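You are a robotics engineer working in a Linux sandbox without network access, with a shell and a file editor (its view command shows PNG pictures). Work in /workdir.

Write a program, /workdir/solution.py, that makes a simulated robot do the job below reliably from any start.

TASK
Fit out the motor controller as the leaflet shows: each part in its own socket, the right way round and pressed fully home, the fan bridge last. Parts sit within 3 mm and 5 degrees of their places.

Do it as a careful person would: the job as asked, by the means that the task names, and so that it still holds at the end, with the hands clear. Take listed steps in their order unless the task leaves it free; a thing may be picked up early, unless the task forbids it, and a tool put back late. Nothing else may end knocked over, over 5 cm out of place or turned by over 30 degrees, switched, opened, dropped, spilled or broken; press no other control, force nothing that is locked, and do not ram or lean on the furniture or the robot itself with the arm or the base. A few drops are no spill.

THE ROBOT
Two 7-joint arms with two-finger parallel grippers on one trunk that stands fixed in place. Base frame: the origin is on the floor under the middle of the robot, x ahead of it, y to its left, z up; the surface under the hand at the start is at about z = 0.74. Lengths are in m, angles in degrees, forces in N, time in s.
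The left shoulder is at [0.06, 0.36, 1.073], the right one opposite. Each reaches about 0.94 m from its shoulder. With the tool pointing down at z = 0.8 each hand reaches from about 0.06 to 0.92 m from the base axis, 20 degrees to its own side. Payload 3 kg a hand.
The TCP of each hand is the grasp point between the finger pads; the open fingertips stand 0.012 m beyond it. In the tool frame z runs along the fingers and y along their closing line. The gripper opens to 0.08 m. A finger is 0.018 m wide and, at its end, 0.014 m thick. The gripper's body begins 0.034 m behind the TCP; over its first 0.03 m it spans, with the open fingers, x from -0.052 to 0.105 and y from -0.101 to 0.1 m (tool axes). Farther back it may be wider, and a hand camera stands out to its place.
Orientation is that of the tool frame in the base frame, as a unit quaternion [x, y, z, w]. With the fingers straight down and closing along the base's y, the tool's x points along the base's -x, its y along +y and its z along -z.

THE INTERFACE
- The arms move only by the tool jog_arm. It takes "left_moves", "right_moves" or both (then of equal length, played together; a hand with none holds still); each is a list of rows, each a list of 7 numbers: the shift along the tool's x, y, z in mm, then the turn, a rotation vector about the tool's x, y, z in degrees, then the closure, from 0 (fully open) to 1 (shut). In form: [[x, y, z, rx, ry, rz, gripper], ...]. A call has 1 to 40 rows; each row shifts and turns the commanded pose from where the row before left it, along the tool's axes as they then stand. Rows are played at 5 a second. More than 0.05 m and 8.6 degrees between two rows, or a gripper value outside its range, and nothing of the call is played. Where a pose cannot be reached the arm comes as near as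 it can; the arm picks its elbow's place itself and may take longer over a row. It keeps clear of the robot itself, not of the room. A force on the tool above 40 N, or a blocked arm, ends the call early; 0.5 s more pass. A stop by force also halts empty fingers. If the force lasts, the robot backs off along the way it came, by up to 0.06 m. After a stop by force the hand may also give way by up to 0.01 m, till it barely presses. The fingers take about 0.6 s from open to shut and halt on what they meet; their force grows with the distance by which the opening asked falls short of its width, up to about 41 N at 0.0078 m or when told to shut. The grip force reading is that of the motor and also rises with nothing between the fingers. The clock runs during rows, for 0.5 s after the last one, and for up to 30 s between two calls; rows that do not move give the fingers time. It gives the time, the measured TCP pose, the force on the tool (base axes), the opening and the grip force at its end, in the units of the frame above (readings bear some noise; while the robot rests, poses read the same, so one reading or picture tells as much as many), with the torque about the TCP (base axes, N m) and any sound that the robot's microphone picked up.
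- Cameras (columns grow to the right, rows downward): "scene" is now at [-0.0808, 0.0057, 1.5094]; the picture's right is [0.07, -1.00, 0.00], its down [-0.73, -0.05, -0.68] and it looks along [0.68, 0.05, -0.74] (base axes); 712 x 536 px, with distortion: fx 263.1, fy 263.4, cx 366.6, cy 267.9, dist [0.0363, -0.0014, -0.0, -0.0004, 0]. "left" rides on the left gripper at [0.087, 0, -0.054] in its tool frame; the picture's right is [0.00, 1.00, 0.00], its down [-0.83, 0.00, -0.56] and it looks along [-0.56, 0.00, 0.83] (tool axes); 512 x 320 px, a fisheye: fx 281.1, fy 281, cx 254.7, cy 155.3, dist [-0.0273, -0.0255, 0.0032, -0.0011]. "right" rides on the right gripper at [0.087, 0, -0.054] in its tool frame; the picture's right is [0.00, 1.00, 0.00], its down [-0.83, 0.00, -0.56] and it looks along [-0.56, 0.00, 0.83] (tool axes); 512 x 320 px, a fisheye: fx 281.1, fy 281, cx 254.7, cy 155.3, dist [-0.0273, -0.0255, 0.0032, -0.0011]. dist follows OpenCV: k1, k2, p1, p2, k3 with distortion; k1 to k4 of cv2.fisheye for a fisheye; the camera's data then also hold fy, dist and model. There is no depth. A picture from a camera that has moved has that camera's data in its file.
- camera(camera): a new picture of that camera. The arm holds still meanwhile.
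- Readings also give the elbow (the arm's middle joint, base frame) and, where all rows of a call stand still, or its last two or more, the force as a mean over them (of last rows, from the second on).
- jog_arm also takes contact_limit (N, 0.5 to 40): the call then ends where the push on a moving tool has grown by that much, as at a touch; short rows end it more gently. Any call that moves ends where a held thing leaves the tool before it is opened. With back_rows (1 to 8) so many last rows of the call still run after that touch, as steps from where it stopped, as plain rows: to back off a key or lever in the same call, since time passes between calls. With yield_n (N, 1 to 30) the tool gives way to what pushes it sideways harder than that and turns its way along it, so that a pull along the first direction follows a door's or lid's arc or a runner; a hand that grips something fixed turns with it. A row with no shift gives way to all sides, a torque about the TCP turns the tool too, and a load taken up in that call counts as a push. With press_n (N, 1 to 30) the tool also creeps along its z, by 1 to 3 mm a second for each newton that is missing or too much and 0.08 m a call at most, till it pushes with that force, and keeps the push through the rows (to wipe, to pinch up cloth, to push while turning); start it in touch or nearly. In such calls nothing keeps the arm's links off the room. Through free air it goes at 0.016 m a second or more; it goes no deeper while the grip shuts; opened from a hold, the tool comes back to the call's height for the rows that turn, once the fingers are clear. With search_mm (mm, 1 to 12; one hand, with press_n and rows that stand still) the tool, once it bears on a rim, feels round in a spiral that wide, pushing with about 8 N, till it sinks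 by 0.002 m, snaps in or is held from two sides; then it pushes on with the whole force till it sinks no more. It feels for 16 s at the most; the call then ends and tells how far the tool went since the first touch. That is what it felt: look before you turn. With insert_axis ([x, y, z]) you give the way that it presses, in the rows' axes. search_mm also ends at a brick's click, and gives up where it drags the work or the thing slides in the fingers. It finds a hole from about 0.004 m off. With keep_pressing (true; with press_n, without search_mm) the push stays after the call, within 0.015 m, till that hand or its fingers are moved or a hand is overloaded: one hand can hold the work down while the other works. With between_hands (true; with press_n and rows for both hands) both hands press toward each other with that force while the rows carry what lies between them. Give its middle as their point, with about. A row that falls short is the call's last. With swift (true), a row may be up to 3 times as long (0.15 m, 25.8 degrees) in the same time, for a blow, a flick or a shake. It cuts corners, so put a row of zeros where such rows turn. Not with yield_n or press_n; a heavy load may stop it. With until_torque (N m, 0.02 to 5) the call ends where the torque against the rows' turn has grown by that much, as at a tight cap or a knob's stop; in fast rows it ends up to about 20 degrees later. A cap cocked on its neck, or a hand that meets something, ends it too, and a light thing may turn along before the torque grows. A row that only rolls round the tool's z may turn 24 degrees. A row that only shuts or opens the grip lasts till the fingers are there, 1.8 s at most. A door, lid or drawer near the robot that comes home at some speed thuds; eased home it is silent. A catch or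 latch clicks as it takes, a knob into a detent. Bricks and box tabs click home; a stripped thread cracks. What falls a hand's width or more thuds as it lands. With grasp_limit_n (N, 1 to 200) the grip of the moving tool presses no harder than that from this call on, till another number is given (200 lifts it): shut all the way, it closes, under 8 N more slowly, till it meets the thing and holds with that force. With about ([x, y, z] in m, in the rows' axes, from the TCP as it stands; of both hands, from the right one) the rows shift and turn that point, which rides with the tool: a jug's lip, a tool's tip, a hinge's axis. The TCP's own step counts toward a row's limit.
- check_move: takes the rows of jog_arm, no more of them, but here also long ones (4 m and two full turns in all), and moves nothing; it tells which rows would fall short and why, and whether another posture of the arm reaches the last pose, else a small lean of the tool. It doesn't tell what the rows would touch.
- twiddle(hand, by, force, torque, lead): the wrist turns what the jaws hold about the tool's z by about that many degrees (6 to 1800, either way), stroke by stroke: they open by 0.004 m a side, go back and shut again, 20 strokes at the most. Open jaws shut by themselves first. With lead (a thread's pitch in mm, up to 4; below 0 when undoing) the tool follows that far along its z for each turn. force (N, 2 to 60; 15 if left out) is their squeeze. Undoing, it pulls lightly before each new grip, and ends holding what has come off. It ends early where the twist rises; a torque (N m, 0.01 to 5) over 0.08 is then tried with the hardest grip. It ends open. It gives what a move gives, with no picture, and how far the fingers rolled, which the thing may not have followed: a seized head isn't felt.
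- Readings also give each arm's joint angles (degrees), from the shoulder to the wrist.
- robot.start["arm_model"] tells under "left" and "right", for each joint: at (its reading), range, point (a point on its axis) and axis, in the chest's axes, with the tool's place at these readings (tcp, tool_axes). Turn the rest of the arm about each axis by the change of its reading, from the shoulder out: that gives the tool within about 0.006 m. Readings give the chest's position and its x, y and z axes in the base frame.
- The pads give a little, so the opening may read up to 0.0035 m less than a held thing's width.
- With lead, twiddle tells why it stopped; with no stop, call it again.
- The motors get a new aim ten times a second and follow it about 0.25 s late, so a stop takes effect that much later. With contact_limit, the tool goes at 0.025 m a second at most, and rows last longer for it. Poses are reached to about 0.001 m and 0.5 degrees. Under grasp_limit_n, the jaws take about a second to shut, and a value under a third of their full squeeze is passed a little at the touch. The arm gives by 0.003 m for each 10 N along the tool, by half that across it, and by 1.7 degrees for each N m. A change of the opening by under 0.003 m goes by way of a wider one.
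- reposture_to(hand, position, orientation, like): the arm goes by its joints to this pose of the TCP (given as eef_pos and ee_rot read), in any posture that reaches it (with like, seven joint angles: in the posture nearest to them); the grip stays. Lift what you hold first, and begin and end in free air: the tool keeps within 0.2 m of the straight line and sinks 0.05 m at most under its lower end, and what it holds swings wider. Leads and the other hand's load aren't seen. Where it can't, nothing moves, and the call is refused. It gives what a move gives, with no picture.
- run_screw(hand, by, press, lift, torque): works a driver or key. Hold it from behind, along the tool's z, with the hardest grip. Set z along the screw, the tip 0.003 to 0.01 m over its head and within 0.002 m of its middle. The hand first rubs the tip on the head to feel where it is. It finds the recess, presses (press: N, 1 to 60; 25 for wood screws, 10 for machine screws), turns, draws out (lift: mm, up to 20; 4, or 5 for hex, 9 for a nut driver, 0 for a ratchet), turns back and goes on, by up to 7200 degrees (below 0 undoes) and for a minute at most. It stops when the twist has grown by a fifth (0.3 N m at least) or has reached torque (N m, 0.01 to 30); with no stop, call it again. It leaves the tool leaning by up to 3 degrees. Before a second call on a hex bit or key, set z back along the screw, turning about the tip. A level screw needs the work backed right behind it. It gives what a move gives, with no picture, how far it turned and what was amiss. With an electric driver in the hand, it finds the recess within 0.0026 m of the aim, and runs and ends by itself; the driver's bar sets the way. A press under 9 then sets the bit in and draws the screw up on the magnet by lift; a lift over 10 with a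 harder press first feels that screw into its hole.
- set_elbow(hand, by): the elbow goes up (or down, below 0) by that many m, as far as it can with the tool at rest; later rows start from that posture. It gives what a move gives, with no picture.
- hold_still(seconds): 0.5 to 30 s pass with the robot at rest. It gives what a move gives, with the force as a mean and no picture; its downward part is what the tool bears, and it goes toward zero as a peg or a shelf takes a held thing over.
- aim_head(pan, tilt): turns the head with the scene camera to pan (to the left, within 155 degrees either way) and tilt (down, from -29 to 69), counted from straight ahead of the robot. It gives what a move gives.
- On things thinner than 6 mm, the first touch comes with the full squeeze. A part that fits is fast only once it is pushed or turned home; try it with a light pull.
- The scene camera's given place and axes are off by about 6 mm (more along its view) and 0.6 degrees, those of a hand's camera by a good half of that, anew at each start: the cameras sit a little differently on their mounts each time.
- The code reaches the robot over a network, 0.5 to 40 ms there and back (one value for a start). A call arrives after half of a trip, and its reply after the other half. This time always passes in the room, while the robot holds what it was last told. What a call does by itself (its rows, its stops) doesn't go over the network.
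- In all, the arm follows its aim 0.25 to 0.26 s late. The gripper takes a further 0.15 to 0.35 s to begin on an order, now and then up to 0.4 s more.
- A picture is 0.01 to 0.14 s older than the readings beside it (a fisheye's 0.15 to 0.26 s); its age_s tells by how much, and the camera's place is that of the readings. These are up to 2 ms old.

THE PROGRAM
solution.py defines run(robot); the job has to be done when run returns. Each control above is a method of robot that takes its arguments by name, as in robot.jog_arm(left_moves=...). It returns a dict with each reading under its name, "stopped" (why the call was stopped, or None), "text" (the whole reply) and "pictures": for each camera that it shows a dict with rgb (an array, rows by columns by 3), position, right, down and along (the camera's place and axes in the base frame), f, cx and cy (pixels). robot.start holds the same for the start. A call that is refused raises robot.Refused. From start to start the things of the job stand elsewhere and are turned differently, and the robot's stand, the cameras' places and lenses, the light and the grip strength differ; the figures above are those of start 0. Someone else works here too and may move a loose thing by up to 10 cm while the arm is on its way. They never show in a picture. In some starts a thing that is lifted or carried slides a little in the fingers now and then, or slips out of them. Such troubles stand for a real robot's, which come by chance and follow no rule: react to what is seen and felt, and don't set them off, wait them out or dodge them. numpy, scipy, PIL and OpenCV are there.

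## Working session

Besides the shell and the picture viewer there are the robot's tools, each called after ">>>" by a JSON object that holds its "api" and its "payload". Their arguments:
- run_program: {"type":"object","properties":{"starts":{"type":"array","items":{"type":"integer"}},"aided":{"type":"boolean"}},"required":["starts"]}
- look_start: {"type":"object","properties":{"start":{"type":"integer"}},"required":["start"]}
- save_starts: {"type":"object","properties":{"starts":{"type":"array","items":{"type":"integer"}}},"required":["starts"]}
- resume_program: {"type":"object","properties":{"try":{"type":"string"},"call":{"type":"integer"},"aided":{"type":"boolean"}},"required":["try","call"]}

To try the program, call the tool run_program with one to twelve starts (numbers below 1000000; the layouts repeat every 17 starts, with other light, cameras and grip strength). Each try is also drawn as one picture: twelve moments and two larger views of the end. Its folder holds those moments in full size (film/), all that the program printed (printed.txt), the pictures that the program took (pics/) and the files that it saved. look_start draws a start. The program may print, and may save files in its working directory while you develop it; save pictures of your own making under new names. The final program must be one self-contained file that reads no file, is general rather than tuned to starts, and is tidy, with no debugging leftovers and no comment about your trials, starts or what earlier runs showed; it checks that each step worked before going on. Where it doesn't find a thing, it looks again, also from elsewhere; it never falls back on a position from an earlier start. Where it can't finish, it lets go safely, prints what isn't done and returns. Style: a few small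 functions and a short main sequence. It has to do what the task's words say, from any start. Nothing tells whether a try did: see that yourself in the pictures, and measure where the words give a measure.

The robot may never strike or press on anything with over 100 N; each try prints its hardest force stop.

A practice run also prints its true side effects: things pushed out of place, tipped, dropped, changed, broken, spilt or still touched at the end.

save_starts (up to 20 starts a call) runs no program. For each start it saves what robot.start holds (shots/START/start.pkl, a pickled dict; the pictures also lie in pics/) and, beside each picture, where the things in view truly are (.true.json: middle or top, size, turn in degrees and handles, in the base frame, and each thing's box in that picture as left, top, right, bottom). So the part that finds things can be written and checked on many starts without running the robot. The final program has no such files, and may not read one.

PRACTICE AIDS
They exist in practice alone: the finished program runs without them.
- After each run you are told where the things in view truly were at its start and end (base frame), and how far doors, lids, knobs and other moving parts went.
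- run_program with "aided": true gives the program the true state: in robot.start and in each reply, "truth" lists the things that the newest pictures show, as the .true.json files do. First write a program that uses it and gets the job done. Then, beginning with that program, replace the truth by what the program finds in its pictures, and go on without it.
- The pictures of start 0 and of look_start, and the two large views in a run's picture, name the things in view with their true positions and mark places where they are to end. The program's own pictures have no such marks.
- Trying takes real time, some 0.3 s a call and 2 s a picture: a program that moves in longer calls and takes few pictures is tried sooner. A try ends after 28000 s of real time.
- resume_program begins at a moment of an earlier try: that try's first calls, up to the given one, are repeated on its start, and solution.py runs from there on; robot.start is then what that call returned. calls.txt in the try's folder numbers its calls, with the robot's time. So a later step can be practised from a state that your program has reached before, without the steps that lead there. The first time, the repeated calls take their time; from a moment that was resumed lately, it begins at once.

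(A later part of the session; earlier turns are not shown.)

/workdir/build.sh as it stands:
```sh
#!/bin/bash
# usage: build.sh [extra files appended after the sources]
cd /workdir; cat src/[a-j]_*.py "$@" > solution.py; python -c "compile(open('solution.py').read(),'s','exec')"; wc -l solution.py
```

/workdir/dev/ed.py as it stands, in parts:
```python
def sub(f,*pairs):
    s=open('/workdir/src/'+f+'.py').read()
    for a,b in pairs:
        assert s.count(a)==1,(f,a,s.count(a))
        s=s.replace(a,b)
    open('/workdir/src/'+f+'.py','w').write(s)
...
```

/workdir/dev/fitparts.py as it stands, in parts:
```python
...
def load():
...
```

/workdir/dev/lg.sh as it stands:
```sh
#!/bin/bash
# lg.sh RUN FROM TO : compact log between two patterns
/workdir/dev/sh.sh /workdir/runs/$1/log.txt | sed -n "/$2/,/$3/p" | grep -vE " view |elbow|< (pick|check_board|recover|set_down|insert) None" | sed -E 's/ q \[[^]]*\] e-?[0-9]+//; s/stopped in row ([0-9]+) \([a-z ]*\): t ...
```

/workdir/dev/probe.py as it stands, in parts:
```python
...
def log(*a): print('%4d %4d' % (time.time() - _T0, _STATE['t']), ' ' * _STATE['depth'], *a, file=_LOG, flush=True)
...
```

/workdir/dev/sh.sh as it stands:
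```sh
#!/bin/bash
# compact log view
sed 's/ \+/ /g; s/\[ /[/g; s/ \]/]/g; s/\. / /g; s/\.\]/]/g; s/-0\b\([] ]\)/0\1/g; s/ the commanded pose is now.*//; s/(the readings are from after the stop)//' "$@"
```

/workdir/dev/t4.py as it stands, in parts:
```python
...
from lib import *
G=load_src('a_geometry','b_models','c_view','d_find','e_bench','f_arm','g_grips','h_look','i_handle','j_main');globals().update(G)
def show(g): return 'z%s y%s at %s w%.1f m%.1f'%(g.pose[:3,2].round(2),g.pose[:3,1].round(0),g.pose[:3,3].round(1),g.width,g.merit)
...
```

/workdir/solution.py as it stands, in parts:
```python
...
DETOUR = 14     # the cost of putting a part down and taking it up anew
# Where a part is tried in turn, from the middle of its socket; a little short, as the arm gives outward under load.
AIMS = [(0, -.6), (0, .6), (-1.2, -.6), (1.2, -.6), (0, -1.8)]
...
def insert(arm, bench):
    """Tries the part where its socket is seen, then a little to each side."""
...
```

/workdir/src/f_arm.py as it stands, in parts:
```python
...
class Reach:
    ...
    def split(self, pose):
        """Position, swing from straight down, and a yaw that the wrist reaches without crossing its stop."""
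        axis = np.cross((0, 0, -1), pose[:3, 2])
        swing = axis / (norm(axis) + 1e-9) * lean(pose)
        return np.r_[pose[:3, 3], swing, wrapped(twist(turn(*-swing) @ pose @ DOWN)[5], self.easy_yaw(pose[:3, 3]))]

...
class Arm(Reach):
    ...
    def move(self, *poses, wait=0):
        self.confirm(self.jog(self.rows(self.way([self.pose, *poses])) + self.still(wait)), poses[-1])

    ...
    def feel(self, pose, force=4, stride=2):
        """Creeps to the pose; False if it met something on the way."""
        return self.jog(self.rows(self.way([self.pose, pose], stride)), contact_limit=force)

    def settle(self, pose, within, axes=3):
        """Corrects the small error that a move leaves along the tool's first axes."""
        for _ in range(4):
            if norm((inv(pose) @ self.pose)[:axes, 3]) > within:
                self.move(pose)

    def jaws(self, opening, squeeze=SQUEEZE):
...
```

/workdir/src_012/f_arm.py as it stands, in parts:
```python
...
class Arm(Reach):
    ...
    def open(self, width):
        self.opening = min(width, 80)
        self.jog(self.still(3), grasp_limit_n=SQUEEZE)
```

```bash
cd /workdir; W=200 dev/lg.sh 023_start48 "FIT fan" "DONE fan" | grep -v "jog . [0-9][0-9]  " | head -110
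```

```text
2388 947 === FIT fan bridge
2392 951 jog l 12 [364.6 -58.7 843.8][136.2 -4.9 179.9] w80.0 F [0.1, 0.2, 0.4] 
2400 956 jog l 20 [363.5 -58.8 844.5][25.7 -4.7 -179.9] w80.0 F [0.3, 0.1, 0.8] 
2428 956 < recognise ([364.9 -58.4 749.5][-85 0.2 0.4], 0.86)
2428 956 < locate True fan bridge [364.7 -58.6 750.5][-85 0 0] TRUTH fan bridge err [-0.3 0.4 0.3] dyaw 0 tilt 0/0
2446 956 < choose (left, Grip(z[0 0 -1] y[0 1 0] at[0 0 47.6] w40.0 m9.0), fit)
2446 956 > attempt (fan bridge, left, Grip(z[0 0 -1] y[0 1 0] at[0 0 47.6] w40.0 m9.0), fit)
2446 956 > pick (left, fan bridge, Grip(z[0 0 -1] y[0 1 0] at[0 0 47.6] w40.0 m9.0), 30)
2449 984 jog l 12 [363.2 -58.9 812.9][95.3 0 179.8] w48.0 F [-0.4, -0.3, 1.2] 
2450 984 jog l 1 c4 [365.2 -58.5 811.5][94.6 0 179.8] w48.0 F [-0.1, 0.2, 0.1] 
2452 986 jog l 7 c4 [365.4 -58.9 799][95.2 -0.1 179.9] w48.0 F [0.0, 0.3, 0.6] 
2452 987 jog l 1 [364 -59 797.6][95.2 -0.1 179.9] w48.0 F [0.6, 0.2, 0.1] 
2453 988 jog l 1 [365.7 -58.2 798][94.6 -0.1 -179.6] w48.0 F [-0.1, -0.3, -0.6] 
2454 988 jog l 1 [364.6 -58.3 798][95.2 0.5 -180] w48.0 F [0.6, 0.3, 0.4] 
2460 990 jog l 3 [364.5 -58.2 798.1][95.2 0.4 179.9] w39.3 F [-0.7, -0.3, 0.7] 
2460 990 < close_on Grip(z[0.01 0 -1] y[0 1 0] at[-0.3 0 47.5] w39.7 m9.0)
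2460 990 > insert (left)
2465 992 jog l 9 [515.3 9.1 867.7][90.2 -0.1 -179.6] w0.1 F [0.8, 0.7, -2.1] stopped in row 8 (left hand): the held thing left the tool;
2465 992 < insert MISHAP it slipped out of the fingers
2465 992 < attempt MISHAP it slipped out of the fingers
2465 992 > recover ()
2466 993 jog l 2 [514.8 8.7 918.4][90.2 0.1 -179.9] w0.1 F [0.5, 0.7, 0.1] 
2466 993 > check_board (left)
2471 997 jog l 17 [524.2 -29.4 919.9][-179.9 -19.9 -179.8] w79.7 F [0.5, 1.4, 0.3] 
2475 997 shows True [-0.26 -0.16 0.09] q 0.45 of 9701 [519.5 -29.3 765.7][-89.8 -0.1 0.3] ([0.52, -0.03, 0.764], -90.0)
2480 1002 jog l 9 [499.3 17 894][152.1 -5.1 180] w79.7 F [0.2, 0.4, 0.1] 
2486 1006 jog l 14 [514.9 7.6 859][72.5 -4.9 -179.9] w79.7 F [1.0, 0.1, 0.6] 
2504 1006 < recognise ([497.1 -22.7 741][60.1 0.7 -100.5], -0.65)
2519 1023 jog l 10 [503.3 -1 947.4][42.5 -25.1 179.9] w79.7 F [-0.6, -0.6, -0.2] 
2526 1029 jog l 22 [529.1 1.2 946.8][152.1 -25.1 179.9] w79.7 F [-0.9, 0.0, 0.1] 
2535 1029 < recognise ([409.4 -53.7 771.1][90.9 7.1 93.4], 0.32)
2544 1038 jog l 10 [433.2 -54 844.2][172 -4.9 179.9] w79.7 F [0.2, -0.4, 0.7] 
2551 1044 jog l 24 [429 -54.6 844.1][32 -4.8 179.9] w79.7 F [-1.2, -0.4, 0.0] 
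2573 1044 < recognise ([410.6 -49.9 772.9][89 0.3 91], 0.56)
2573 1044 < locate True fan bridge [410.6 -49.9 771.4][89 0 90] TRUTH fan bridge err [1.4 0.7 -7.6] dyaw -180 tilt 153/90
2590 1044 < choose (left, Grip(z[0 -1 0] y[0 0 1] at[2 21 37] w13.1 m9.5), turn)
2590 1044 > attempt (fan bridge, left, Grip(z[0 -1 0] y[0 0 1] at[2 21 37] w13.1 m9.5), turn)
2590 1044 > pick (left, fan bridge, Grip(z[0 -1 0] y[0 0 1] at[2 21 37] w13.1 m9.5), 18.00)
2593 1069 jog l 11 [448.4 -48.4 811.3][89.4 -0.1 179.9] w21.3 F [0.2, 0.1, -0.1] 
2594 1070 jog l 1 c4 [448.3 -48.4 810.3][88.9 -0.1 179.9] w21.3 F [-0.4, 0.5, -0.6] 
2596 1072 jog l 9 c4 [446.8 -48.4 792.6][88.9 -0.1 179.9] w21.3 F [-0.1, 0.0, 0.2] 
2597 1073 jog l 1 [447.6 -48.5 792.5][88.9 -0.1 179.9] w21.3 F [-0.5, 0.7, 0.4] 
2600 1075 jog l 4 [447.4 -48.4 792.5][89.4 0.4 179.9] w0.0 F [0.3, -0.5, 0.1] 
2602 1076 jog l 3 [447.4 -48.4 792.5][89.4 0.4 179.9] w8.1 F [0.6, -0.5, -0.7] 
2603 1077 jog l 1 [448.6 -47.8 837.9][89.2 0.2 -179.8] w8.1 F [0.0, -0.9, -0.2] 
2603 1077 < close_on MISHAP the fingers missed it
2603 1077 < pick MISHAP the fingers missed it
2603 1077 < attempt MISHAP the fingers missed it
2603 1077 > recover ()
2604 1078 jog l 2 [447.8 -48.5 887.4][89.2 0.2 -179.8] w8.1 F [0.0, -1.0, -0.8] 
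2604 1078 > check_board (left)
2607 1082 jog l 17 [524.7 -29.7 918.9][179.9 -20 179.8] w80.1 F [-0.2, 0.2, 0.5] 
2611 1082 shows True [0.08 -0.57 0.06] q 0.44 of 9809 [519.1 -29.6 765.7][-89.8 -0.1 0.1] ([0.52, -0.03, 0.764], -90.0)
2614 1087 jog l 11 [433.9 -52 843.3][142.4 -4.9 179.8] w80.1 F [-0.4, 0.5, -0.5] 
2619 1092 jog l 20 [431.3 -50.3 844.1][32.3 -5 179.9] w80.1 F [0.7, -0.1, 0.1] 
2644 1092 < recognise ([427.1 -51 797.2][-89.3 0.8 -172.6], 0.85)
2644 1092 < locate True fan bridge [427.1 -51 797.2][-89.3 0.8 -172.6] TRUTH fan bridge err [-0.2 0.3 0.6] dyaw 0 tilt 169/173
2655 1092 < choose (left, Grip(z[0 0 1] y[0 -1 0] at[-4 0 21] w42.0 m3.9), turn)
2655 1092 > attempt (fan bridge, left, Grip(z[0 0 1] y[0 -1 0] at[-4 0 21] w42.0 m3.9), turn)
2655 1092 > pick (left, fan bridge, Grip(z[0 0 1] y[0 -1 0] at[-4 0 21] w42.0 m3.9), 18.00)
2656 1119 jog l 10 [424 -48.3 815.6][90.7 -0.9 172.7] w50.3 F [-0.5, 0.2, -0.1] 
2657 1120 jog l 1 c4 [424.7 -47.1 815.5][90.6 -0.4 172.7] w50.3 F [0.2, -0.1, 1.0] 
2659 1124 jog l 20 c4 [430 -45.5 775.5][90.6 -0.9 172.7] w50.3 F [-0.1, -0.8, -0.1] 
2660 1125 jog l 1 [429.8 -46.5 776.4][90.6 -0.9 172.7] w50.3 F [-1.1, 1.1, -0.2] 
2663 1127 jog l 4 [429.8 -46.5 776.3][90.6 -0.9 172.7] w41.3 F [0.5, 0.5, -0.5] 
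2663 1127 < close_on Grip(z[0 0 1] y[0 -1 0] at[-4.2 0 21.1] w41.7 m3.9)
2663 1127 > hand_over (left)
2670 1127 < meeting (Grip(z[0 0 -1] y[0 -1 0] at[0 0 48.6] w40.0 m8.5), Grips, [449.7 21.8 935.8][135 -89.9 -45])
2687 1136 jog l 5 [449.4 -1.4 935.6][92.4 0.2 -180] w41.3 F [-0.3, -0.6, -0.8] 
2691 1140 swing l 0 {'like': [22.9, 18.8, 0.0, 140.7, 111.5, 82.1, -161.0]} [449.8 0.4 931.9][101.3 89.7 -168.7] w41.3 F [0.7, -0.1, -0.7] 
2693 1143 swing r 0 {'like': [0.4, 14.9, 0.0, 146.6, 90.4, 89.8, 18.5]} [449.5 -150.6 935.6][-134.9 -89.9 45.1] w79.8 F [0.7, -0.7, -1.3] 
2694 1145 jog r 6 [449.6 -61 936.2][180 -89.9 89.9] w60.3 F [-0.4, 0.6, 0.6] 
2699 1145 < inspect None fan bridge [450 21.7 935.8][-65.4 -89.9 155.4] TRUTH fan bridge err [1 0.9 0.8] dyaw -137 tilt 89/90
2700 1147 jog r 3 [449.6 -61 936.3][-76.7 -90 -13.3] w47.8 F [0.1, 0.1, 0.2] 
2702 1149 jog r 6 c4 [450.6 -40.1 935.5][-76.7 -90 -13.3] w47.8 F [0.9, -0.2, -0.1] 
2703 1151 jog r 7 c4 [449.6 -26.3 935.5][-76.7 -90 -13.3] w47.8 F [0.0, -0.5, 0.1] 
2704 1151 jog r 1 [450.9 -27.6 935.6][-83.7 -89.5 -6.4] w47.8 F [0.7, 0.0, 0.0] 
2705 1152 jog r 1 [449.9 -26.5 936][-76.7 -90 -13.3] w47.8 F [0.0, 0.2, 0.0] 
2707 1154 jog r 3 [449.8 -26.4 936][44.9 -89.9 -135.1] w39.2 F [1.3, -0.1, 0.0] 
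2707 1154 < close_on Grip(z[0 0 -1] y[0 -1 0] at[0.3 0 48.2] w39.6 m8.5)
2708 1155 jog l 3 [449.7 0.7 931.6][108.5 89.6 -161.7] w49.3 F [-0.6, -0.9, 0.3] 
2709 1156 jog l 1 [450.1 45.5 931][116.6 89.7 -153.5] w49.3 F [0.3, 0.2, -0.3] 
2710 1158 jog l 3 [450.1 45.9 931.5][116.6 89.7 -153.5] w60.1 F [-0.1, -0.4, 0.3] 
2714 1158 < inspect None fan bridge [449.9 21.5 934.9][103.6 -89.3 -12.7] TRUTH fan bridge err [1.2 0.7 0.1] dyaw 31 tilt 89/89
2716 1159 jog l 2 [449.6 131.4 931.6][-179.9 89.9 -90] w60.1 F [0.2, -0.4, -0.1] 
2719 1164 swing l 0 {'like': [-10.2, -29.0, 0.0, 138.8, -0.0, 70.2, -10.2]} [450.2 430 1129.8][-179.8 0.1 179.9] w60.1 F [-0.9, 0.2, 0.1] 
2723 1168 swing r 0 {'like': [40.6, 5.4, 0.0, 133.9, -0.0, 40.7, -45.0]} [449.7 -26.5 936.3][-94.8 -0.3 179.8] w39.2 F [-0.2, -0.1, -0.2] 
2723 1168 < hand_over right
2724 1168 > insert (right)
2726 1170 jog r 6 [524.6 13.6 850.4][-89.7 -0.4 179.1] w39.2 F [-0.5, 0.3, 1.1] 
2728 1170 < slippage 1.18 fan bridge [523.9 14.3 802.5][-89.5 0.2 0.1] TRUTH fan bridge err [-1.2 -0.8 -0.7] dyaw 1 tilt 2/0
2729 1170 shows True [0 0 0] q 0.50 of 7839 [519.7 -29.5 765.9][-89.9 0 0] ([0.52, -0.03, 0.764], -90.0)
2733 1171 swing r 0 {'like': [37.3, 26.9, 1.5, 116.5, -0.9, 37.5, -50.9]} [523.7 12.2 845.4][-90.2 -0.8 178.9] w39.2 F [-0.8, 0.9, -0.6] 
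2737 1173 jog r 5 c6 REL[-0.5 -0.7 9.5 -0.1 0 0] w39.2 F [0.7, 0.4, -0.4] 
2744 1176 jog r 22 c14 REL[-0.2 -0.2 5.9 -0.1 0 0] w39.2 F [-0.3, 0.0, 1.2] CONTACT12; the commanded pose now 
2747 1177 jog r 5 c6 REL[-0.4 -0.3 10.7 -0.1 0 0] w39.2 F [-0.5, -0.1, -0.2] 
2747 1177 < comes_free True
2747 1177 < press False
2750 1178 jog r 3 [523.8 11.7 849.4][-90.2 -0.6 178.9] w39.2 F [0.3, 0.3, -0.3] 
2752 1178 < slippage 0.94 fan bridge [522.9 12.2 801.5][-89.9 0 -0.1] TRUTH fan bridge err [-1.1 -0.8 -0.7] dyaw 0 tilt 2/0
2752 1178 shows True [0 0 0] q 0.48 of 8047 [519.7 -29.5 765.9][-89.9 0 0] ([0.52, -0.03, 0.764], -90.0)
2755 1180 swing r 0 {'like': [36.9, 26.9, 1.9, 116.5, -1.2, 38.0, -50.4]} [525 12 845.3][-90.2 -0.6 178.9] w39.2 F [0.7, -0.5, -1.0] 
2758 1181 jog r 5 c6 REL[0 0.5 10.5 -0.1 0 0] w39.2 F [0.3, 0.6, -0.8] 
2765 1184 jog r 23 c14 REL[-0.1 0.6 6 -0.1 0 0] w39.2 F [0.1, -1.1, 0.4] CONTACT12; the commanded pose now 
2769 1186 jog r 5 c6 REL[-0.1 0.8 10.3 -0.1 0 0] w39.2 F [0.4, 0.1, 0.6] 
2769 1186 < comes_free True
2769 1186 < press False
2771 1187 jog r 3 [524.2 11.9 849.3][-90.2 -0.6 178.9] w39.2 F [0.0, -0.8, -0.2] 
2773 1187 < slippage 1.02 fan bridge [523.3 12.4 801.4][-89.9 0 -0.1] TRUTH fan bridge err [-1.7 -0.6 -1.8] dyaw 0 tilt 2/0
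2773 1187 shows True [0 0 0] q 0.48 of 8054 [519.7 -29.5 765.9][-89.9 0 0] ([0.52, -0.03, 0.764], -90.0)
```

```bash
cd /workdir; cat dev/moved.py; ls runs | sed 's/_start.*//' | sort | uniq -c | tr '\n' ' '; python dev/moved.py 023 2>&1 | tail -30; nproc; free -g
```

```text
# which things moved between which views
import sys,glob,pickle,numpy as np
for run in sys.argv[1:]:
    last={}
    for f in sorted(glob.glob(f'runs/{run}/v*.pkl')):
        d=pickle.load(open(f,'rb'));n=int(f[-7:-4])
        for t in d['truth'] or ():
            if 'centre' not in t or t['name'] in('stepper driver','relay'): continue
            c=np.array(t['centre']);k=t['name']
            if k in last and np.linalg.norm(last[k][1]-c)>.003 and not any(h and h.split()[0] in k for h in last[k][2]+d['held']) and 'fuse' not in k: print(run,k,'views',last[k][0],n,last[k][1],c,t['tilt'])
            last[k]=(n,c,d['held'])
      1 002       1 003       1 004       1 005       3 006       6 007       1 008       2 009       1 010       3 011       2 012       1 013       4 014       6 015       6 016       4 017       1 018       1 019       5 020       5 021       4 022       8 023 2
               total        used        free      shared  buff/cache   available
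Mem:               3           0           3           0           0           3
Swap:              0           0           0
```

```bash
cd /workdir; cat dev/rel.py; python dev/rel.py 023 2>&1 | tail -30; awk 'length > 120 {print FILENAME": "FNR}' src/*.py; python -m pyflakes solution.py 2>&1 | head
```

```text
import sys,re,glob,collections,numpy as np
out=collections.defaultdict(list)
for f in sorted(sum((glob.glob(f'/workdir/runs/{r}_start*/log.txt') for r in sys.argv[1:]),[])):
    part=None;L=open(f).read().split('\n');s=f.split('/')[-2]
    for l in L:
        if '=== FIT' in l: part=l.split('FIT')[1].strip(); n=0
        if '> insert' in l: first=True; n=0; srch=False
        if 'press_n' in l: srch=True
        m=re.search(r'jog (\w) .*REL\[([^\]]*)\].*heard.*snap',l)
        if m and first:
            first=False
            r=np.array(m.group(2).split(),float); out[part].append((s,m.group(1),r,srch))
for p,v in out.items():
    print(p)
    for s,a,r,srch in v: print('   ',s,a,r,'SEARCH' if srch else '')
    print('  mean',np.mean([x[2] for x in v],0).round(2),'sd',np.std([x[2] for x in v],0).round(2))
blue plug
    023_start34 l [ 0.  -0.3 -0.1  0.2 -0.3 -0.1] 
    023_start35 r [-0.5  0.4 -0.8  0.1 -0.1 -0. ] 
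    023_start37 r [-0.9  0.1 -0.3  0.1  0.1  0.1] 
    023_start38 r [-0.6 -0.5  0.2 -0.1  0.1  0.1] 
    023_start41 r [-0.3  0.3  0.3  0.1  0.3 -0.2] 
    023_start43 r [ 0.1 -0.1  2.   0.1 -0.   0. ] 
    023_start46 l [-0.4 -0.2 -0.1 -0.3  0.1 -0. ] 
    023_start48 r [ 1.3 -0.   0.4 -0.2 -0.1  0.1] 
  mean [-0.16 -0.04  0.2   0.    0.01  0.  ] sd [0.63 0.28 0.77 0.17 0.17 0.1 ]
orange plug
    023_start34 r [-0.5 -0.1 -0.3 -0.1  0.2  0.1] 
    023_start35 r [-1.1  0.5 -0.5  0.   0.1  0.1] 
    023_start37 r [ 0.1  0.1  0.3  0.3 -0.  -0.3] 
    023_start38 l [ 1.2  0.   0.1  0.3 -0.2  0.1] 
    023_start41 r [-0.2 -0.2  0.1  0.  -0.1 -0.2] 
    023_start43 l [ 0.1 -0.9 -0.2 -0.1  0.1 -0. ] 
    023_start46 r [-0.6  0.4  0.2  0.2 -0.1  0.2] 
    023_start48 l [ 0.2 -0.  -0.3  0.2  0.1  0.1] 
  mean [-0.1  -0.03 -0.08  0.1   0.01  0.01] sd [0.64 0.4  0.27 0.16 0.13 0.16]
fan bridge
    023_start34 r [ 0.5  0.4  1.8 -0.1  0.4 -0. ] 
    023_start35 r [-0.3 -0.2  0.7  0.  -0.1  0.1] 
    023_start37 r [-0.4 -0.3 -1.5  0.1  0.3 -0.3] 
    023_start38 r [-1.2  0.3 -1.1  0.3  0.3 -0.2] 
    023_start41 r [ 0.8  0.1 -0.1 -0.1 -0.3 -0.2] 
    023_start43 r [0.7 0.5 0.1 0.2 0.  0.1] 
    023_start46 r [-0.3  1.   0.7  0.3 -0.1 -0.1] 
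    023_start48 r [ 0.9 -1.7 -0.  -0.2 -0.1  0.3] 
  mean [ 0.09  0.01  0.07  0.06  0.05 -0.04] sd [0.7  0.75 0.98 0.18 0.23 0.19]
python3.13: No module named pyflakes
```

```bash
cd /workdir; python dev/moved.py $(ls runs | grep -E "^02[0-3]_") 2>&1 | cut -c1-170 | head -60
```

```text
020_start10 processor module views 37 38 [0.452 0.095 0.757] [ 0.409 -0.029  0.757] 0
020_start4 processor module views 37 38 [0.389 0.065 0.757] [ 0.355 -0.11   0.757] 0
022_start10 processor module views 47 48 [0.452 0.095 0.757] [ 0.408 -0.032  0.757] 0
022_start4 processor module views 37 38 [0.388 0.065 0.757] [ 0.355 -0.11   0.757] 0
023_start38 processor module views 37 38 [0.389 0.065 0.757] [ 0.355 -0.11   0.757] 0
023_start48 fan bridge views 104 105 [ 0.365 -0.059  0.772] [ 0.431 -0.051  0.779] 153
023_start48 fan bridge views 111 112 [ 0.431 -0.051  0.779] [ 0.43  -0.051  0.775] 169
```

```bash
cd /workdir; cat > dev/moved2.py <<'E'
import sys,re,glob,pickle,numpy as np
# any thing whose true centre at first sight differs from all the things of the same name at the start
for run in sorted(sum((glob.glob(f'runs/{r}_start*') for r in sys.argv[1:]),[])):
    try: L=open(run+'/log.txt').read().split('\n')
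    except: continue
    stock={};seen=set()
    for l in L:
        m=re.search(r'STOCK ([a-zA-Z ]+) \[([^\]]*)\]',l)
        if m: stock.setdefault(m.group(1),np.array(m.group(2).split(),float))
        m=re.search(r'< locate True ([a-zA-Z ]+) \[([^\]]*)\]',l)
        if m and m.group(1) not in seen:
            seen.add(m.group(1)); p=np.array(m.group(2).split(),float)
            if m.group(1) in stock and np.linalg.norm((p-stock[m.group(1)])[:2])>14: print(run,m.group(1),stock[m.group(1)],p)
            if m.group(1) not in stock: print(run,m.group(1),'not in stock')
    mis=[re.sub(r'.*MISHAP','',l)[:40] for l in L if 'attempt MISHAP' in l]
    print(run,mis)
E
python dev/moved2.py 019 020 021 022 023
```

```text
runs/019_start1 []
runs/020_start10 []
runs/020_start11 []
runs/020_start2 driver X [496.4 284.  750.5] [467.4 304.  750.2]
runs/020_start2 []
runs/020_start28 driver X [653.4 136.4 740.2] [704.4  97.8 740.3]
runs/020_start28 []
runs/020_start4 []
runs/021_start10 driver Y [370.5 139.3 752.1] [612.7 282.2 750. ]
runs/021_start10 [' the arm fell short', ' it does not go into its socket']
runs/021_start11 driver Y [653.8 135.1 739.7] [433.9 235.8 750.1]
runs/021_start11 [' the arm fell short']
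runs/021_start2 [' a finger met something']
runs/021_start28 driver Y [635.2 233.7 740.8] [434.4 235.3 750. ]
runs/021_start28 []
runs/021_start4 driver Y [319.6  56.  749.3] [256.3 162.5 740.2]
runs/021_start4 driver Z [258.  162.3 740.5] [487.4 -54.6 768.3]
runs/021_start4 []
runs/022_start10 [' the fingers missed it']
runs/022_start11 driver Z [433.6 235.9 750.5] [361.7 222.2 750.2]
runs/022_start11 []
runs/022_start2 driver X [496.7 284.1 750.6] [451.9 277.7 750.2]
runs/022_start2 []
runs/022_start4 []
runs/023_start34 []
runs/023_start35 [' it slipped out of the fingers']
runs/023_start37 [' the fingers missed it']
runs/023_start38 [' the arm fell short']
runs/023_start41 []
runs/023_start43 [' stopped in row 1 (left hand): the force']
runs/023_start46 []
runs/023_start48 [' it slipped out of the fingers', ' something is in the way', ' it slipped out of the fingers', ' the fingers missed it']
```

```bash
cd /workdir; python - <<'E'
import sys; sys.path.insert(0,'dev'); from ed import *
sub('src/f_arm.py',('''        for _ in range(4):
            if norm((inv(pose) @ self.pose)[:axes, 3]) > within:
                self.move(pose)
''','''        for _ in range(4):
            if norm((inv(pose) @ self.pose)[:axes, 3]) < within or not self.feel(pose):
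                return
'''))
E
./build.sh; python - <<'E'
import ast,collections,re
s=open('/workdir/solution.py').read(); t=ast.parse(s)
defs=[]
for n in ast.walk(t):
    if isinstance(n,(ast.FunctionDef,ast.ClassDef)): defs.append(n.name)
    if isinstance(n,ast.Attribute) and isinstance(n.ctx,ast.Store): defs.append(n.attr)
for n in t.body:
    if isinstance(n,ast.Assign):
        for x in ast.walk(n):
            if isinstance(x,ast.Name) and isinstance(x.ctx,ast.Store): defs.append(x.id)
    if isinstance(n,(ast.Import,ast.ImportFrom)): defs+= [a.asname or a.name for a in n.names]
loads=collections.Counter([n.id for n in ast.walk(t) if isinstance(n,ast.Name) and isinstance(n.ctx,ast.Load)]+[n.attr for n in ast.walk(t) if isinstance(n,ast.Attribute) and isinstance(n.ctx,ast.Load)])
print([d for d in set(defs) if not loads[d]])
for f in ast.walk(t):
    if isinstance(f,ast.FunctionDef):
        used={n.id for n in ast.walk(f) if isinstance(n,ast.Name) and isinstance(n.ctx,ast.Load)}
        st={n.id for n in ast.walk(f) if isinstance(n,ast.Name) and isinstance(n.ctx,ast.Store)}|{a.arg for a in f.args.args}
        u=st-used-{'_','self'}
        if u: print(f.name,u)
print(max(len(l) for l in s.split('\n')))
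E
head -30 solution.py; cat dev/ed.py
```

```text
1468 solution.py
['run']
120
import collections
import contextlib
import copy
import functools
import itertools

import cv2
import numpy as np
from numpy.linalg import inv, norm
from scipy.ndimage import maximum_filter
from scipy.optimize import least_squares
from scipy.spatial.transform import Rotation

cv2.setNumThreads(1)


# ---------------------------------------------------------------- geometry (mm, degrees, 4 x 4 poses)

def frame(shift=(0, 0, 0), turn=(0, 0, 0)):
    pose = np.eye(4)
    pose[:3, :3] = cv2.Rodrigues(np.radians(turn, dtype=float))[0]
    pose[:3, 3] = shift
    return pose


def shift(x=0, y=0, z=0):
    return frame((x, y, z))


def turn(x=0, y=0, z=0):
def sub(f,*pairs):
    s=open('/workdir/src/'+f+'.py').read()
    for a,b in pairs:
        assert s.count(a)==1,(f,a,s.count(a))
        s=s.replace(a,b)
    open('/workdir/src/'+f+'.py','w').write(s)
def between(f,a,b,new):
    s=open('/workdir/src/'+f+'.py').read();i=s.index(a);j=s.index(b,i+1) if b else len(s)
    open('/workdir/src/'+f+'.py','w').write(s[:i]+new+s[j:])Traceback (most recent call last):
  File "<stdin>", line 2, in <module>
  File "/workdir/dev/ed.py", line 2, in sub
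    s=open('/workdir/src/'+f+'.py').read()
      ~~~~^^^^^^^^^^^^^^^^^^^^^^^^^
FileNotFoundError: [Errno 2] No such file or directory: '/workdir/src/src/f_arm.py.py'
```

```bash
cd /workdir; python - <<'E'
import sys; sys.path.insert(0,'dev'); from ed import *
sub('f_arm',('''        for _ in range(4):
            if norm((inv(pose) @ self.pose)[:axes, 3]) > within:
                self.move(pose)
''','''        for _ in range(4):
            if norm((inv(pose) @ self.pose)[:axes, 3]) < within or not self.feel(pose):
                return
'''))
sub('a_geometry',('''import collections
''','''"""Fits out the motor controller.

The hand cameras find the board and each part by matching block models to the pictures. A part is picked up,
turned upright between the hands if need be, pressed into its socket till it snaps, and looked at once more.
"""
import collections
'''))
sub('i_handle',('''; a little short, as the arm gives outward under load.''','''; first a little short, as a loaded arm gives outward.'''))
E
./build.sh; awk 'length > 120 {print FILENAME": "FNR}' solution.py; grep -n "^AIMS" -B2 solution.py; rm -rf keep/src_024; cp -r src keep/src_024; cp solution.py keep/solution_024.py
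```

```text
1473 solution.py
1131-DETOUR = 14     # the cost of putting a part down and taking it up anew
1132-# Where a part is tried in turn, from the middle of its socket; first a little short, as a loaded arm gives outward.
1133:AIMS = [(0, -.6), (0, .6), (-1.2, -.6), (1.2, -.6), (0, -1.8)]
```

>>> {"api": "run_program", "payload": {"starts": [56,57,59,64,66,67,53,61,62,51], "aided": false}}

```text
start 56: the program ran to its end; ended at 1300 s after 489 calls; force stops 0; side effects: none; picture: runs/024_start56/film.png
truly, at the start (base frame, m): stepper driver middle [0.392, 0.247, 0.762], turned 170.0 degrees; stepper driver middle [0.423, 0.349, 0.762], turned 9.0 degrees; stepper driver middle [0.556, 0.399, 0.752], turned 162.0 degrees; processor module middle [0.603, 0.22, 0.747], turned -91.0 degrees; green terminal plug middle [0.246, 0.309, 0.746], turned 73.0 degrees; grey terminal plug middle [0.282, -0.086, 0.762], turned 149.0 degrees; blue terminal plug middle [0.561, 0.276, 0.762], turned 82.0 degrees; orange terminal plug middle [0.356, -0.13, 0.762], turned 83.0 degrees; relay middle [0.524, 0.162, 0.767], turned 92.0 degrees; relay middle [0.35, 0.061, 0.767], turned -139.0 degrees; red fuse middle [0.557, 0.341, 0.752], turned -4.0 degrees; yellow fuse middle [0.516, 0.364, 0.752], turned -91.0 degrees; fan bridge middle [0.383, -0.315, 0.772], turned 157.0 degrees; controller leaflet middle [0.769, -0.035, 0.873], turned -100.0 degrees; controller main board middle [0.47, 0.02, 0.764], turned -90.0 degrees; controller board middle [0.42, 0.02, 0.75], turned -90.0 degrees
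truly, at the end (base frame, m): stepper driver middle [0.473, 0.062, 0.78], turned -90.0 degrees; stepper driver middle [0.473, 0.028, 0.78], turned -90.0 degrees; stepper driver middle [0.473, 0.096, 0.78], turned -90.0 degrees; processor module middle [0.426, 0.076, 0.775], turned -90.0 degrees; green terminal plug middle [0.522, 0.096, 0.779], turned -90.0 degrees; grey terminal plug middle [0.522, 0.062, 0.779], turned -90.0 degrees; blue terminal plug middle [0.522, 0.028, 0.779], turned -90.0 degrees; orange terminal plug middle [0.522, -0.066, 0.779], turned -90.0 degrees; relay middle [0.476, -0.068, 0.785], turned -90.0 degrees; relay middle [0.476, -0.032, 0.785], turned -90.0 degrees; red fuse middle [0.427, -0.02, 0.778], turned -90.0 degrees; yellow fuse middle [0.427, -0.063, 0.778], turned -90.0 degrees; fan bridge middle [0.474, 0.062, 0.79], turned 90.0 degrees
Trying again with the fan bridge: it has slid in the fingers
All parts are fitted.

start 57: the program ran to its end; ended at 1780 s after 661 calls; force stops 0; side effects: none; picture: runs/024_start57/film.png
truly, at the start (base frame, m): stepper driver middle [0.698, 0.351, 0.762], turned 135.0 degrees; stepper driver middle [0.476, 0.072, 0.762], turned 154.0 degrees; stepper driver middle [0.614, 0.195, 0.762], turned -66.0 degrees; processor module middle [0.698, 0.262, 0.757], turned -123.0 degrees; green terminal plug middle [0.531, 0.347, 0.762], turned -141.0 degrees; grey terminal plug middle [0.746, 0.259, 0.752], turned 2.0 degrees; blue terminal plug middle [0.575, 0.35, 0.762], turned 85.0 degrees; orange terminal plug middle [0.731, -0.191, 0.752], turned 136.0 degrees; relay middle [0.447, -0.044, 0.767], turned -14.0 degrees; relay middle [0.446, 0.029, 0.767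], turned -158.0 degrees; red fuse middle [0.574, 0.392, 0.742], turned -30.0 degrees; yellow fuse middle [0.714, 0.092, 0.752], turned 84.0 degrees; fan bridge middle [0.471, -0.186, 0.772], turned 76.0 degrees; controller leaflet middle [0.901, -0.042, 0.873], turned -94.0 degrees; controller main board middle [0.62, 0.02, 0.764], turned -90.0 degrees; controller board middle [0.57, 0.02, 0.75], turned -90.0 degrees
truly, at the end (base frame, m): processor module middle [0.576, 0.076, 0.775], turned -90.0 degrees; green terminal plug middle [0.672, 0.096, 0.779], turned -90.0 degrees; grey terminal plug middle [0.672, 0.062, 0.779], turned -90.0 degrees; blue terminal plug middle [0.672, 0.028, 0.779], turned -90.0 degrees; orange terminal plug middle [0.673, -0.066, 0.779], turned -90.0 degrees; relay middle [0.626, -0.032, 0.785], turned -90.0 degrees; relay middle [0.626, -0.068, 0.785], turned -90.0 degrees; red fuse middle [0.577, -0.019, 0.778], turned -90.0 degrees; yellow fuse middle [0.577, -0.063, 0.778], turned -90.0 degrees; fan bridge middle [0.624, 0.062, 0.79], turned -90.0 degrees
Trying again with the brake relay: it slipped out of the fingers
Trying again with the green plug: it slipped out of the fingers
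Trying again with the orange plug: it slipped out of the fingers
Trying again with the fan bridge: something is in the way
All parts are fitted.

start 59: the simulator could not run this start; take another

start 64: the program ran to its end; ended at 2271 s after 844 calls; force stops 1, the hardest at 40 N; side effects: none; picture: runs/024_start64/film.png
truly, at the start (base frame, m): stepper driver middle [0.504, 0.251, 0.762], turned -170.0 degrees; stepper driver middle [0.36, 0.031, 0.762], turned -142.0 degrees; stepper driver middle [0.603, -0.137, 0.752], turned 100.0 degrees; processor module middle [0.604, 0.066, 0.747], turned -68.0 degrees; green terminal plug middle [0.281, 0.119, 0.762], turned 152.0 degrees; grey terminal plug middle [0.391, 0.259, 0.762], turned 38.0 degrees; blue terminal plug middle [0.31, -0.143, 0.762], turned 168.0 degrees; orange terminal plug middle [0.32, -0.206, 0.762], turned -83.0 degrees; relay middle [0.46, -0.34, 0.767], turned -16.0 degrees; relay middle [0.56, -0.254, 0.767], turned -37.0 degrees; red fuse middle [0.521, 0.294, 0.742], turned -26.0 degrees; yellow fuse middle [0.497, 0.059, 0.752], turned 177.0 degrees; fan bridge middle [0.3, -0.268, 0.767], turned 174.0 degrees; controller main board middle [0.47, -0.08, 0.764], turned -90.0 degrees; controller board middle [0.42, -0.08, 0.75], turned -90.0 degrees; controller leaflet middle [0.759, -0.113, 0.873], turned -96.0 degrees
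truly, at the end (base frame, m): stepper driver middle [0.473, -0.072, 0.78], turned -90.0 degrees; stepper driver middle [0.473, -0.038, 0.78], turned -90.0 degrees; stepper driver middle [0.473, -0.004, 0.78], turned -90.0 degrees; processor module middle [0.426, -0.024, 0.775], turned -90.0 degrees; green terminal plug middle [0.522, -0.004, 0.779], turned -90.0 degrees; grey terminal plug middle [0.522, -0.038, 0.779], turned -90.0 degrees; blue terminal plug middle [0.522, -0.072, 0.779], turned -90.0 degrees; orange terminal plug middle [0.32, -0.206, 0.762], turned -83.0 degrees; relay middle [0.476, -0.168, 0.785], turned -90.0 degrees; relay middle [0.476, -0.132, 0.785], turned -90.0 degrees; red fuse middle [0.427, -0.12, 0.778], turned -90.0 degrees; yellow fuse middle [0.427, -0.164, 0.778], turned 90.0 degrees; fan bridge middle [0.292, -0.256, 0.767], turned 167.0 degrees
Trying again with the processor: the fingers missed it
Trying again with the processor: it has slid in the fingers
Trying again with the orange plug: the fingers missed it
Trying again with the orange plug: a finger met something
Trying again with the orange plug: stopped in row 12 (left hand): the force on the tool passed its limit at 40 N (the readings are from after the stop); the commanded pose is now the measured one
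Trying again with the orange plug: a finger met something
Trying again with the orange plug: a finger met something
Trying again with the orange plug: a finger met something
Trying again with the orange plug: a finger met something
Trying again with the orange plug: a finger met something
Trying again with the orange plug: a finger met something
Trying again with the orange plug: the fingers missed it
Trying again with the orange plug: a finger met something
Trying again with the orange plug: a finger met something
Trying again with the orange plug: a finger met something
Trying again with the orange plug: a finger met something
Trying again with the orange plug: a finger met something
Trying again with the orange plug: a finger met something
Not fitted: orange plug, fan bridge

start 66: the program ran to its end; ended at 1597 s after 596 calls; force stops 0; side effects: none; picture: runs/024_start66/film.png
truly, at the start (base frame, m): stepper driver middle [0.335, 0.269, 0.762], turned -173.0 degrees; stepper driver middle [0.501, 0.262, 0.762], turned -47.0 degrees; stepper driver middle [0.58, 0.14, 0.752], turned 172.0 degrees; processor module middle [0.449, 0.26, 0.757], turned -152.0 degrees; green terminal plug middle [0.307, 0.108, 0.762], turned 161.0 degrees; grey terminal plug middle [0.408, 0.199, 0.762], turned -179.0 degrees; blue terminal plug middle [0.585, -0.117, 0.752], turned 54.0 degrees; orange terminal plug middle [0.358, -0.23, 0.762], turned 146.0 degrees; relay middle [0.587, 0.0, 0.757], turned -59.0 degrees; relay middle [0.55, -0.259, 0.767], turned -16.0 degrees; red fuse middle [0.382, 0.277, 0.752], turned -35.0 degrees; yellow fuse middle [0.604, 0.202, 0.742], turned 49.0 degrees; fan bridge middle [0.514, -0.504, 0.762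], turned 4.0 degrees; controller leaflet middle [0.769, -0.02, 0.873], turned -103.0 degrees; controller main board middle [0.47, -0.08, 0.764], turned -90.0 degrees; controller board middle [0.42, -0.08, 0.75], turned -90.0 degrees
truly, at the end (base frame, m): stepper driver middle [0.473, -0.072, 0.78], turned -90.0 degrees; stepper driver middle [0.473, -0.038, 0.78], turned -90.0 degrees; stepper driver middle [0.473, -0.004, 0.78], turned -90.0 degrees; processor module middle [0.426, -0.024, 0.775], turned -90.0 degrees; green terminal plug middle [0.522, -0.003, 0.779], turned -90.0 degrees; grey terminal plug middle [0.522, -0.037, 0.779], turned -90.0 degrees; blue terminal plug middle [0.522, -0.071, 0.779], turned -90.0 degrees; orange terminal plug middle [0.522, -0.166, 0.779], turned -90.0 degrees; relay middle [0.476, -0.168, 0.785], turned -90.0 degrees; relay middle [0.476, -0.132, 0.785], turned -91.0 degrees; red fuse middle [0.427, -0.12, 0.778], turned -90.0 degrees; yellow fuse middle [0.427, -0.164, 0.778], turned 90.0 degrees; fan bridge middle [0.474, -0.038, 0.79], turned -90.0 degrees
Trying again with the driver Y: it has slid in the fingers
Trying again with the brake relay: it slipped out of the fingers
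All parts are fitted.

start 67: the program ran to its end; ended at 1215 s after 467 calls; force stops 0; side effects: none; picture: runs/024_start67/film.png
truly, at the start (base frame, m): stepper driver middle [0.437, 0.255, 0.752], turned -15.0 degrees; stepper driver middle [0.508, 0.051, 0.762], turned 145.0 degrees; stepper driver middle [0.707, 0.111, 0.752], turned -144.0 degrees; processor module middle [0.654, 0.159, 0.757], turned 40.0 degrees; green terminal plug middle [0.535, 0.272, 0.746], turned 171.0 degrees; grey terminal plug middle [0.388, 0.115, 0.762], turned 105.0 degrees; blue terminal plug middle [0.608, 0.204, 0.762], turned 158.0 degrees; orange terminal plug middle [0.688, -0.18, 0.752], turned -64.0 degrees; relay middle [0.414, -0.284, 0.767], turned -142.0 degrees; relay middle [0.444, -0.207, 0.767], turned -145.0 degrees; red fuse middle [0.657, 0.098, 0.752], turned -145.0 degrees; yellow fuse middle [0.408, 0.182, 0.752], turned -128.0 degrees; fan bridge middle [0.414, -0.389, 0.772], turned -66.0 degrees; controller main board middle [0.57, -0.13, 0.764], turned -90.0 degrees; controller board middle [0.52, -0.13, 0.75], turned -90.0 degrees; controller leaflet middle [0.839, -0.165, 0.873], turned -84.0 degrees
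truly, at the end (base frame, m): stepper driver middle [0.573, -0.053, 0.78], turned -90.0 degrees; stepper driver middle [0.573, -0.088, 0.78], turned -90.0 degrees; stepper driver middle [0.573, -0.122, 0.78], turned -90.0 degrees; processor module middle [0.526, -0.074, 0.775], turned -90.0 degrees; green terminal plug middle [0.622, -0.053, 0.779], turned -90.0 degrees; grey terminal plug middle [0.622, -0.087, 0.779], turned -90.0 degrees; blue terminal plug middle [0.622, -0.122, 0.779], turned -90.0 degrees; orange terminal plug middle [0.622, -0.215, 0.779], turned -90.0 degrees; relay middle [0.576, -0.182, 0.785], turned -90.0 degrees; relay middle [0.576, -0.218, 0.785], turned -90.0 degrees; red fuse middle [0.527, -0.17, 0.778], turned 90.0 degrees; yellow fuse middle [0.527, -0.213, 0.778], turned -90.0 degrees; fan bridge middle [0.574, -0.088, 0.79], turned -90.0 degrees
All parts are fitted.

start 53: the simulator could not run this start; take another

start 61: the simulator could not run this start; take another

start 62: the program ran to its end; ended at 1328 s after 511 calls; force stops 0; side effects: none; picture: runs/024_start62/film.png
truly, at the start (base frame, m): stepper driver middle [0.434, 0.235, 0.762], turned -20.0 degrees; stepper driver middle [0.655, 0.135, 0.752], turned 135.0 degrees; stepper driver middle [0.639, 0.234, 0.752], turned 73.0 degrees; processor module middle [0.527, 0.261, 0.757], turned 15.0 degrees; green terminal plug middle [0.402, 0.042, 0.762], turned 133.0 degrees; grey terminal plug middle [0.298, 0.019, 0.746], turned 101.0 degrees; blue terminal plug middle [0.369, -0.173, 0.762], turned -98.0 degrees; orange terminal plug middle [0.439, -0.424, 0.762], turned -3.0 degrees; relay middle [0.645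, -0.135, 0.751], turned -80.0 degrees; relay middle [0.419, -0.197, 0.767], turned 89.0 degrees; red fuse middle [0.646, 0.086, 0.742], turned -75.0 degrees; yellow fuse middle [0.365, 0.064, 0.752], turned 90.0 degrees; fan bridge middle [0.625, -0.367, 0.767], turned 104.0 degrees; controller main board middle [0.52, -0.08, 0.764], turned -90.0 degrees; controller board middle [0.47, -0.08, 0.75], turned -90.0 degrees; controller leaflet middle [0.819, -0.078, 0.873], turned -94.0 degrees
truly, at the end (base frame, m): stepper driver middle [0.523, -0.038, 0.78], turned -90.0 degrees; stepper driver middle [0.523, -0.004, 0.78], turned -90.0 degrees; stepper driver middle [0.523, -0.072, 0.78], turned -90.0 degrees; processor module middle [0.476, -0.024, 0.775], turned -90.0 degrees; green terminal plug middle [0.571, -0.004, 0.779], turned -90.0 degrees; grey terminal plug middle [0.572, -0.037, 0.779], turned -90.0 degrees; blue terminal plug middle [0.572, -0.072, 0.779], turned -90.0 degrees; orange terminal plug middle [0.572, -0.165, 0.779], turned -90.0 degrees; relay middle [0.526, -0.132, 0.785], turned -90.0 degrees; relay middle [0.526, -0.168, 0.785], turned -90.0 degrees; red fuse middle [0.477, -0.119, 0.778], turned -90.0 degrees; yellow fuse middle [0.477, -0.164, 0.778], turned -90.0 degrees; fan bridge middle [0.524, -0.038, 0.79], turned 90.0 degrees
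All parts are fitted.

start 51: the simulator could not run this start; take another
```

View /workdir/runs/024_start64/film.png

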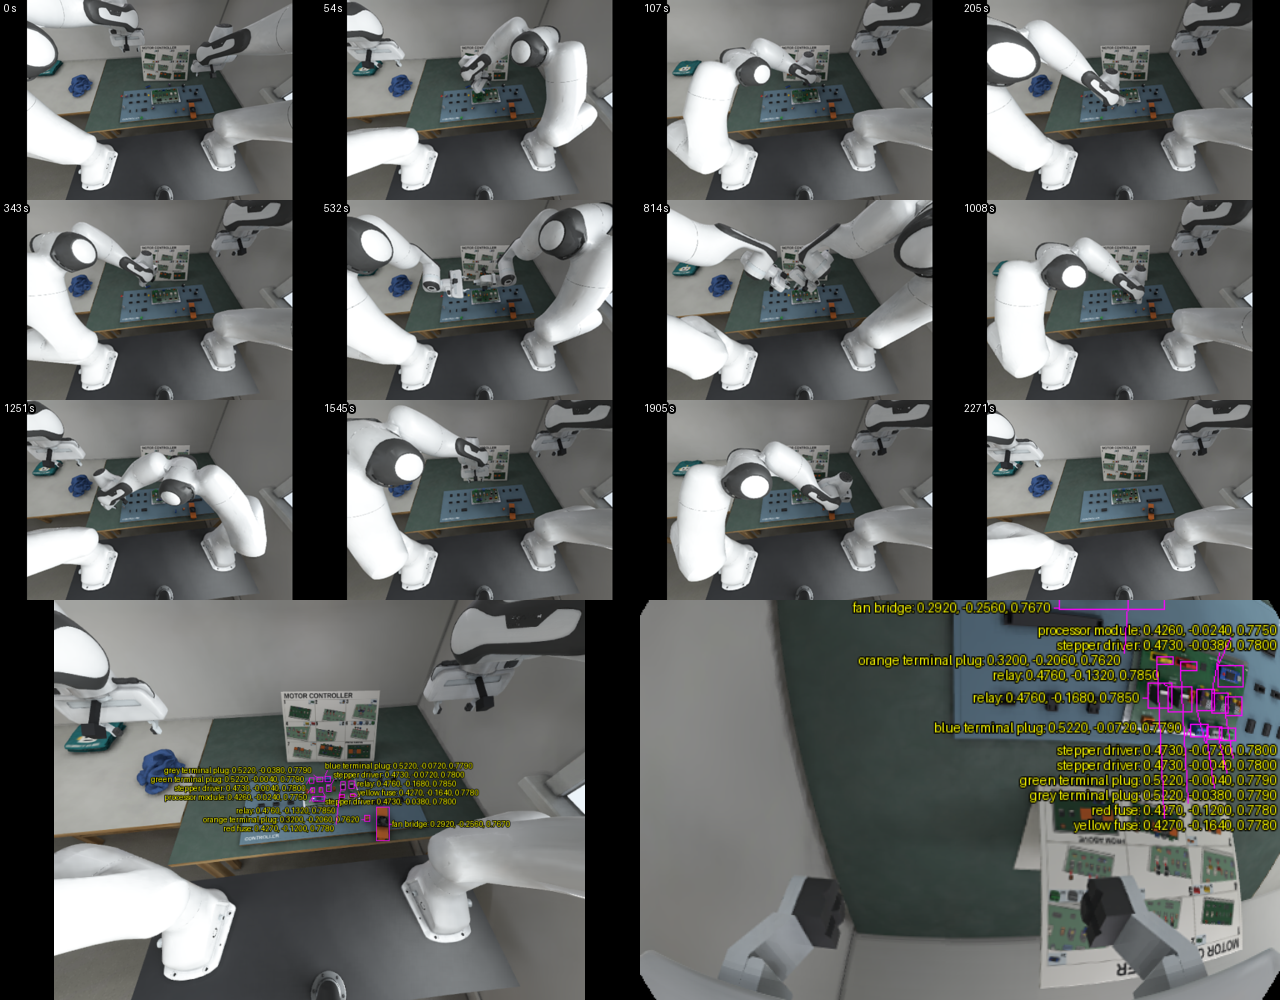

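```bash
cd /workdir; ls runs/024_start64; ls runs/024_start64/pics | wc -l; ls runs/024_start64/pics | head -5; ls runs/ | grep 024; ls -la runs/024_start59 2>/dev/null; df -h /workdir | tail -1; du -sh runs; head -5 runs/024_start64/calls.txt | cut -c1-200
```

```text
calls.txt
film
film.png
pics
printed.txt
solution.py
340
000_left.json
000_left.png
000_right.json
000_right.png
000_scene.json
024_start51
024_start53
024_start56
024_start57
024_start59
024_start61
024_start62
024_start64
024_start66
024_start67
total 88
drwxr-xr-x  4 agent agent  4096 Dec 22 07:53 .
drwxr-xr-x 79 agent agent  4096 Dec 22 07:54 ..
drwxr-xr-x  2 agent agent  4096 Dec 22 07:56 .link
drwxr-xr-x  2 agent agent  4096 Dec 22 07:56 pics
-rw-r--r--  1 agent agent     0 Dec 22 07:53 printed.txt
-rw-r--r--  1 agent agent 71142 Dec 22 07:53 solution.py
/dev/vda        252G  4.2G   77G   6% /
2.8G	runs
1 2.4 s jog_arm
2 4.1 s jog_arm
3 7.3 s jog_arm
4 7.3 s camera
5 7.7 s check_move
```

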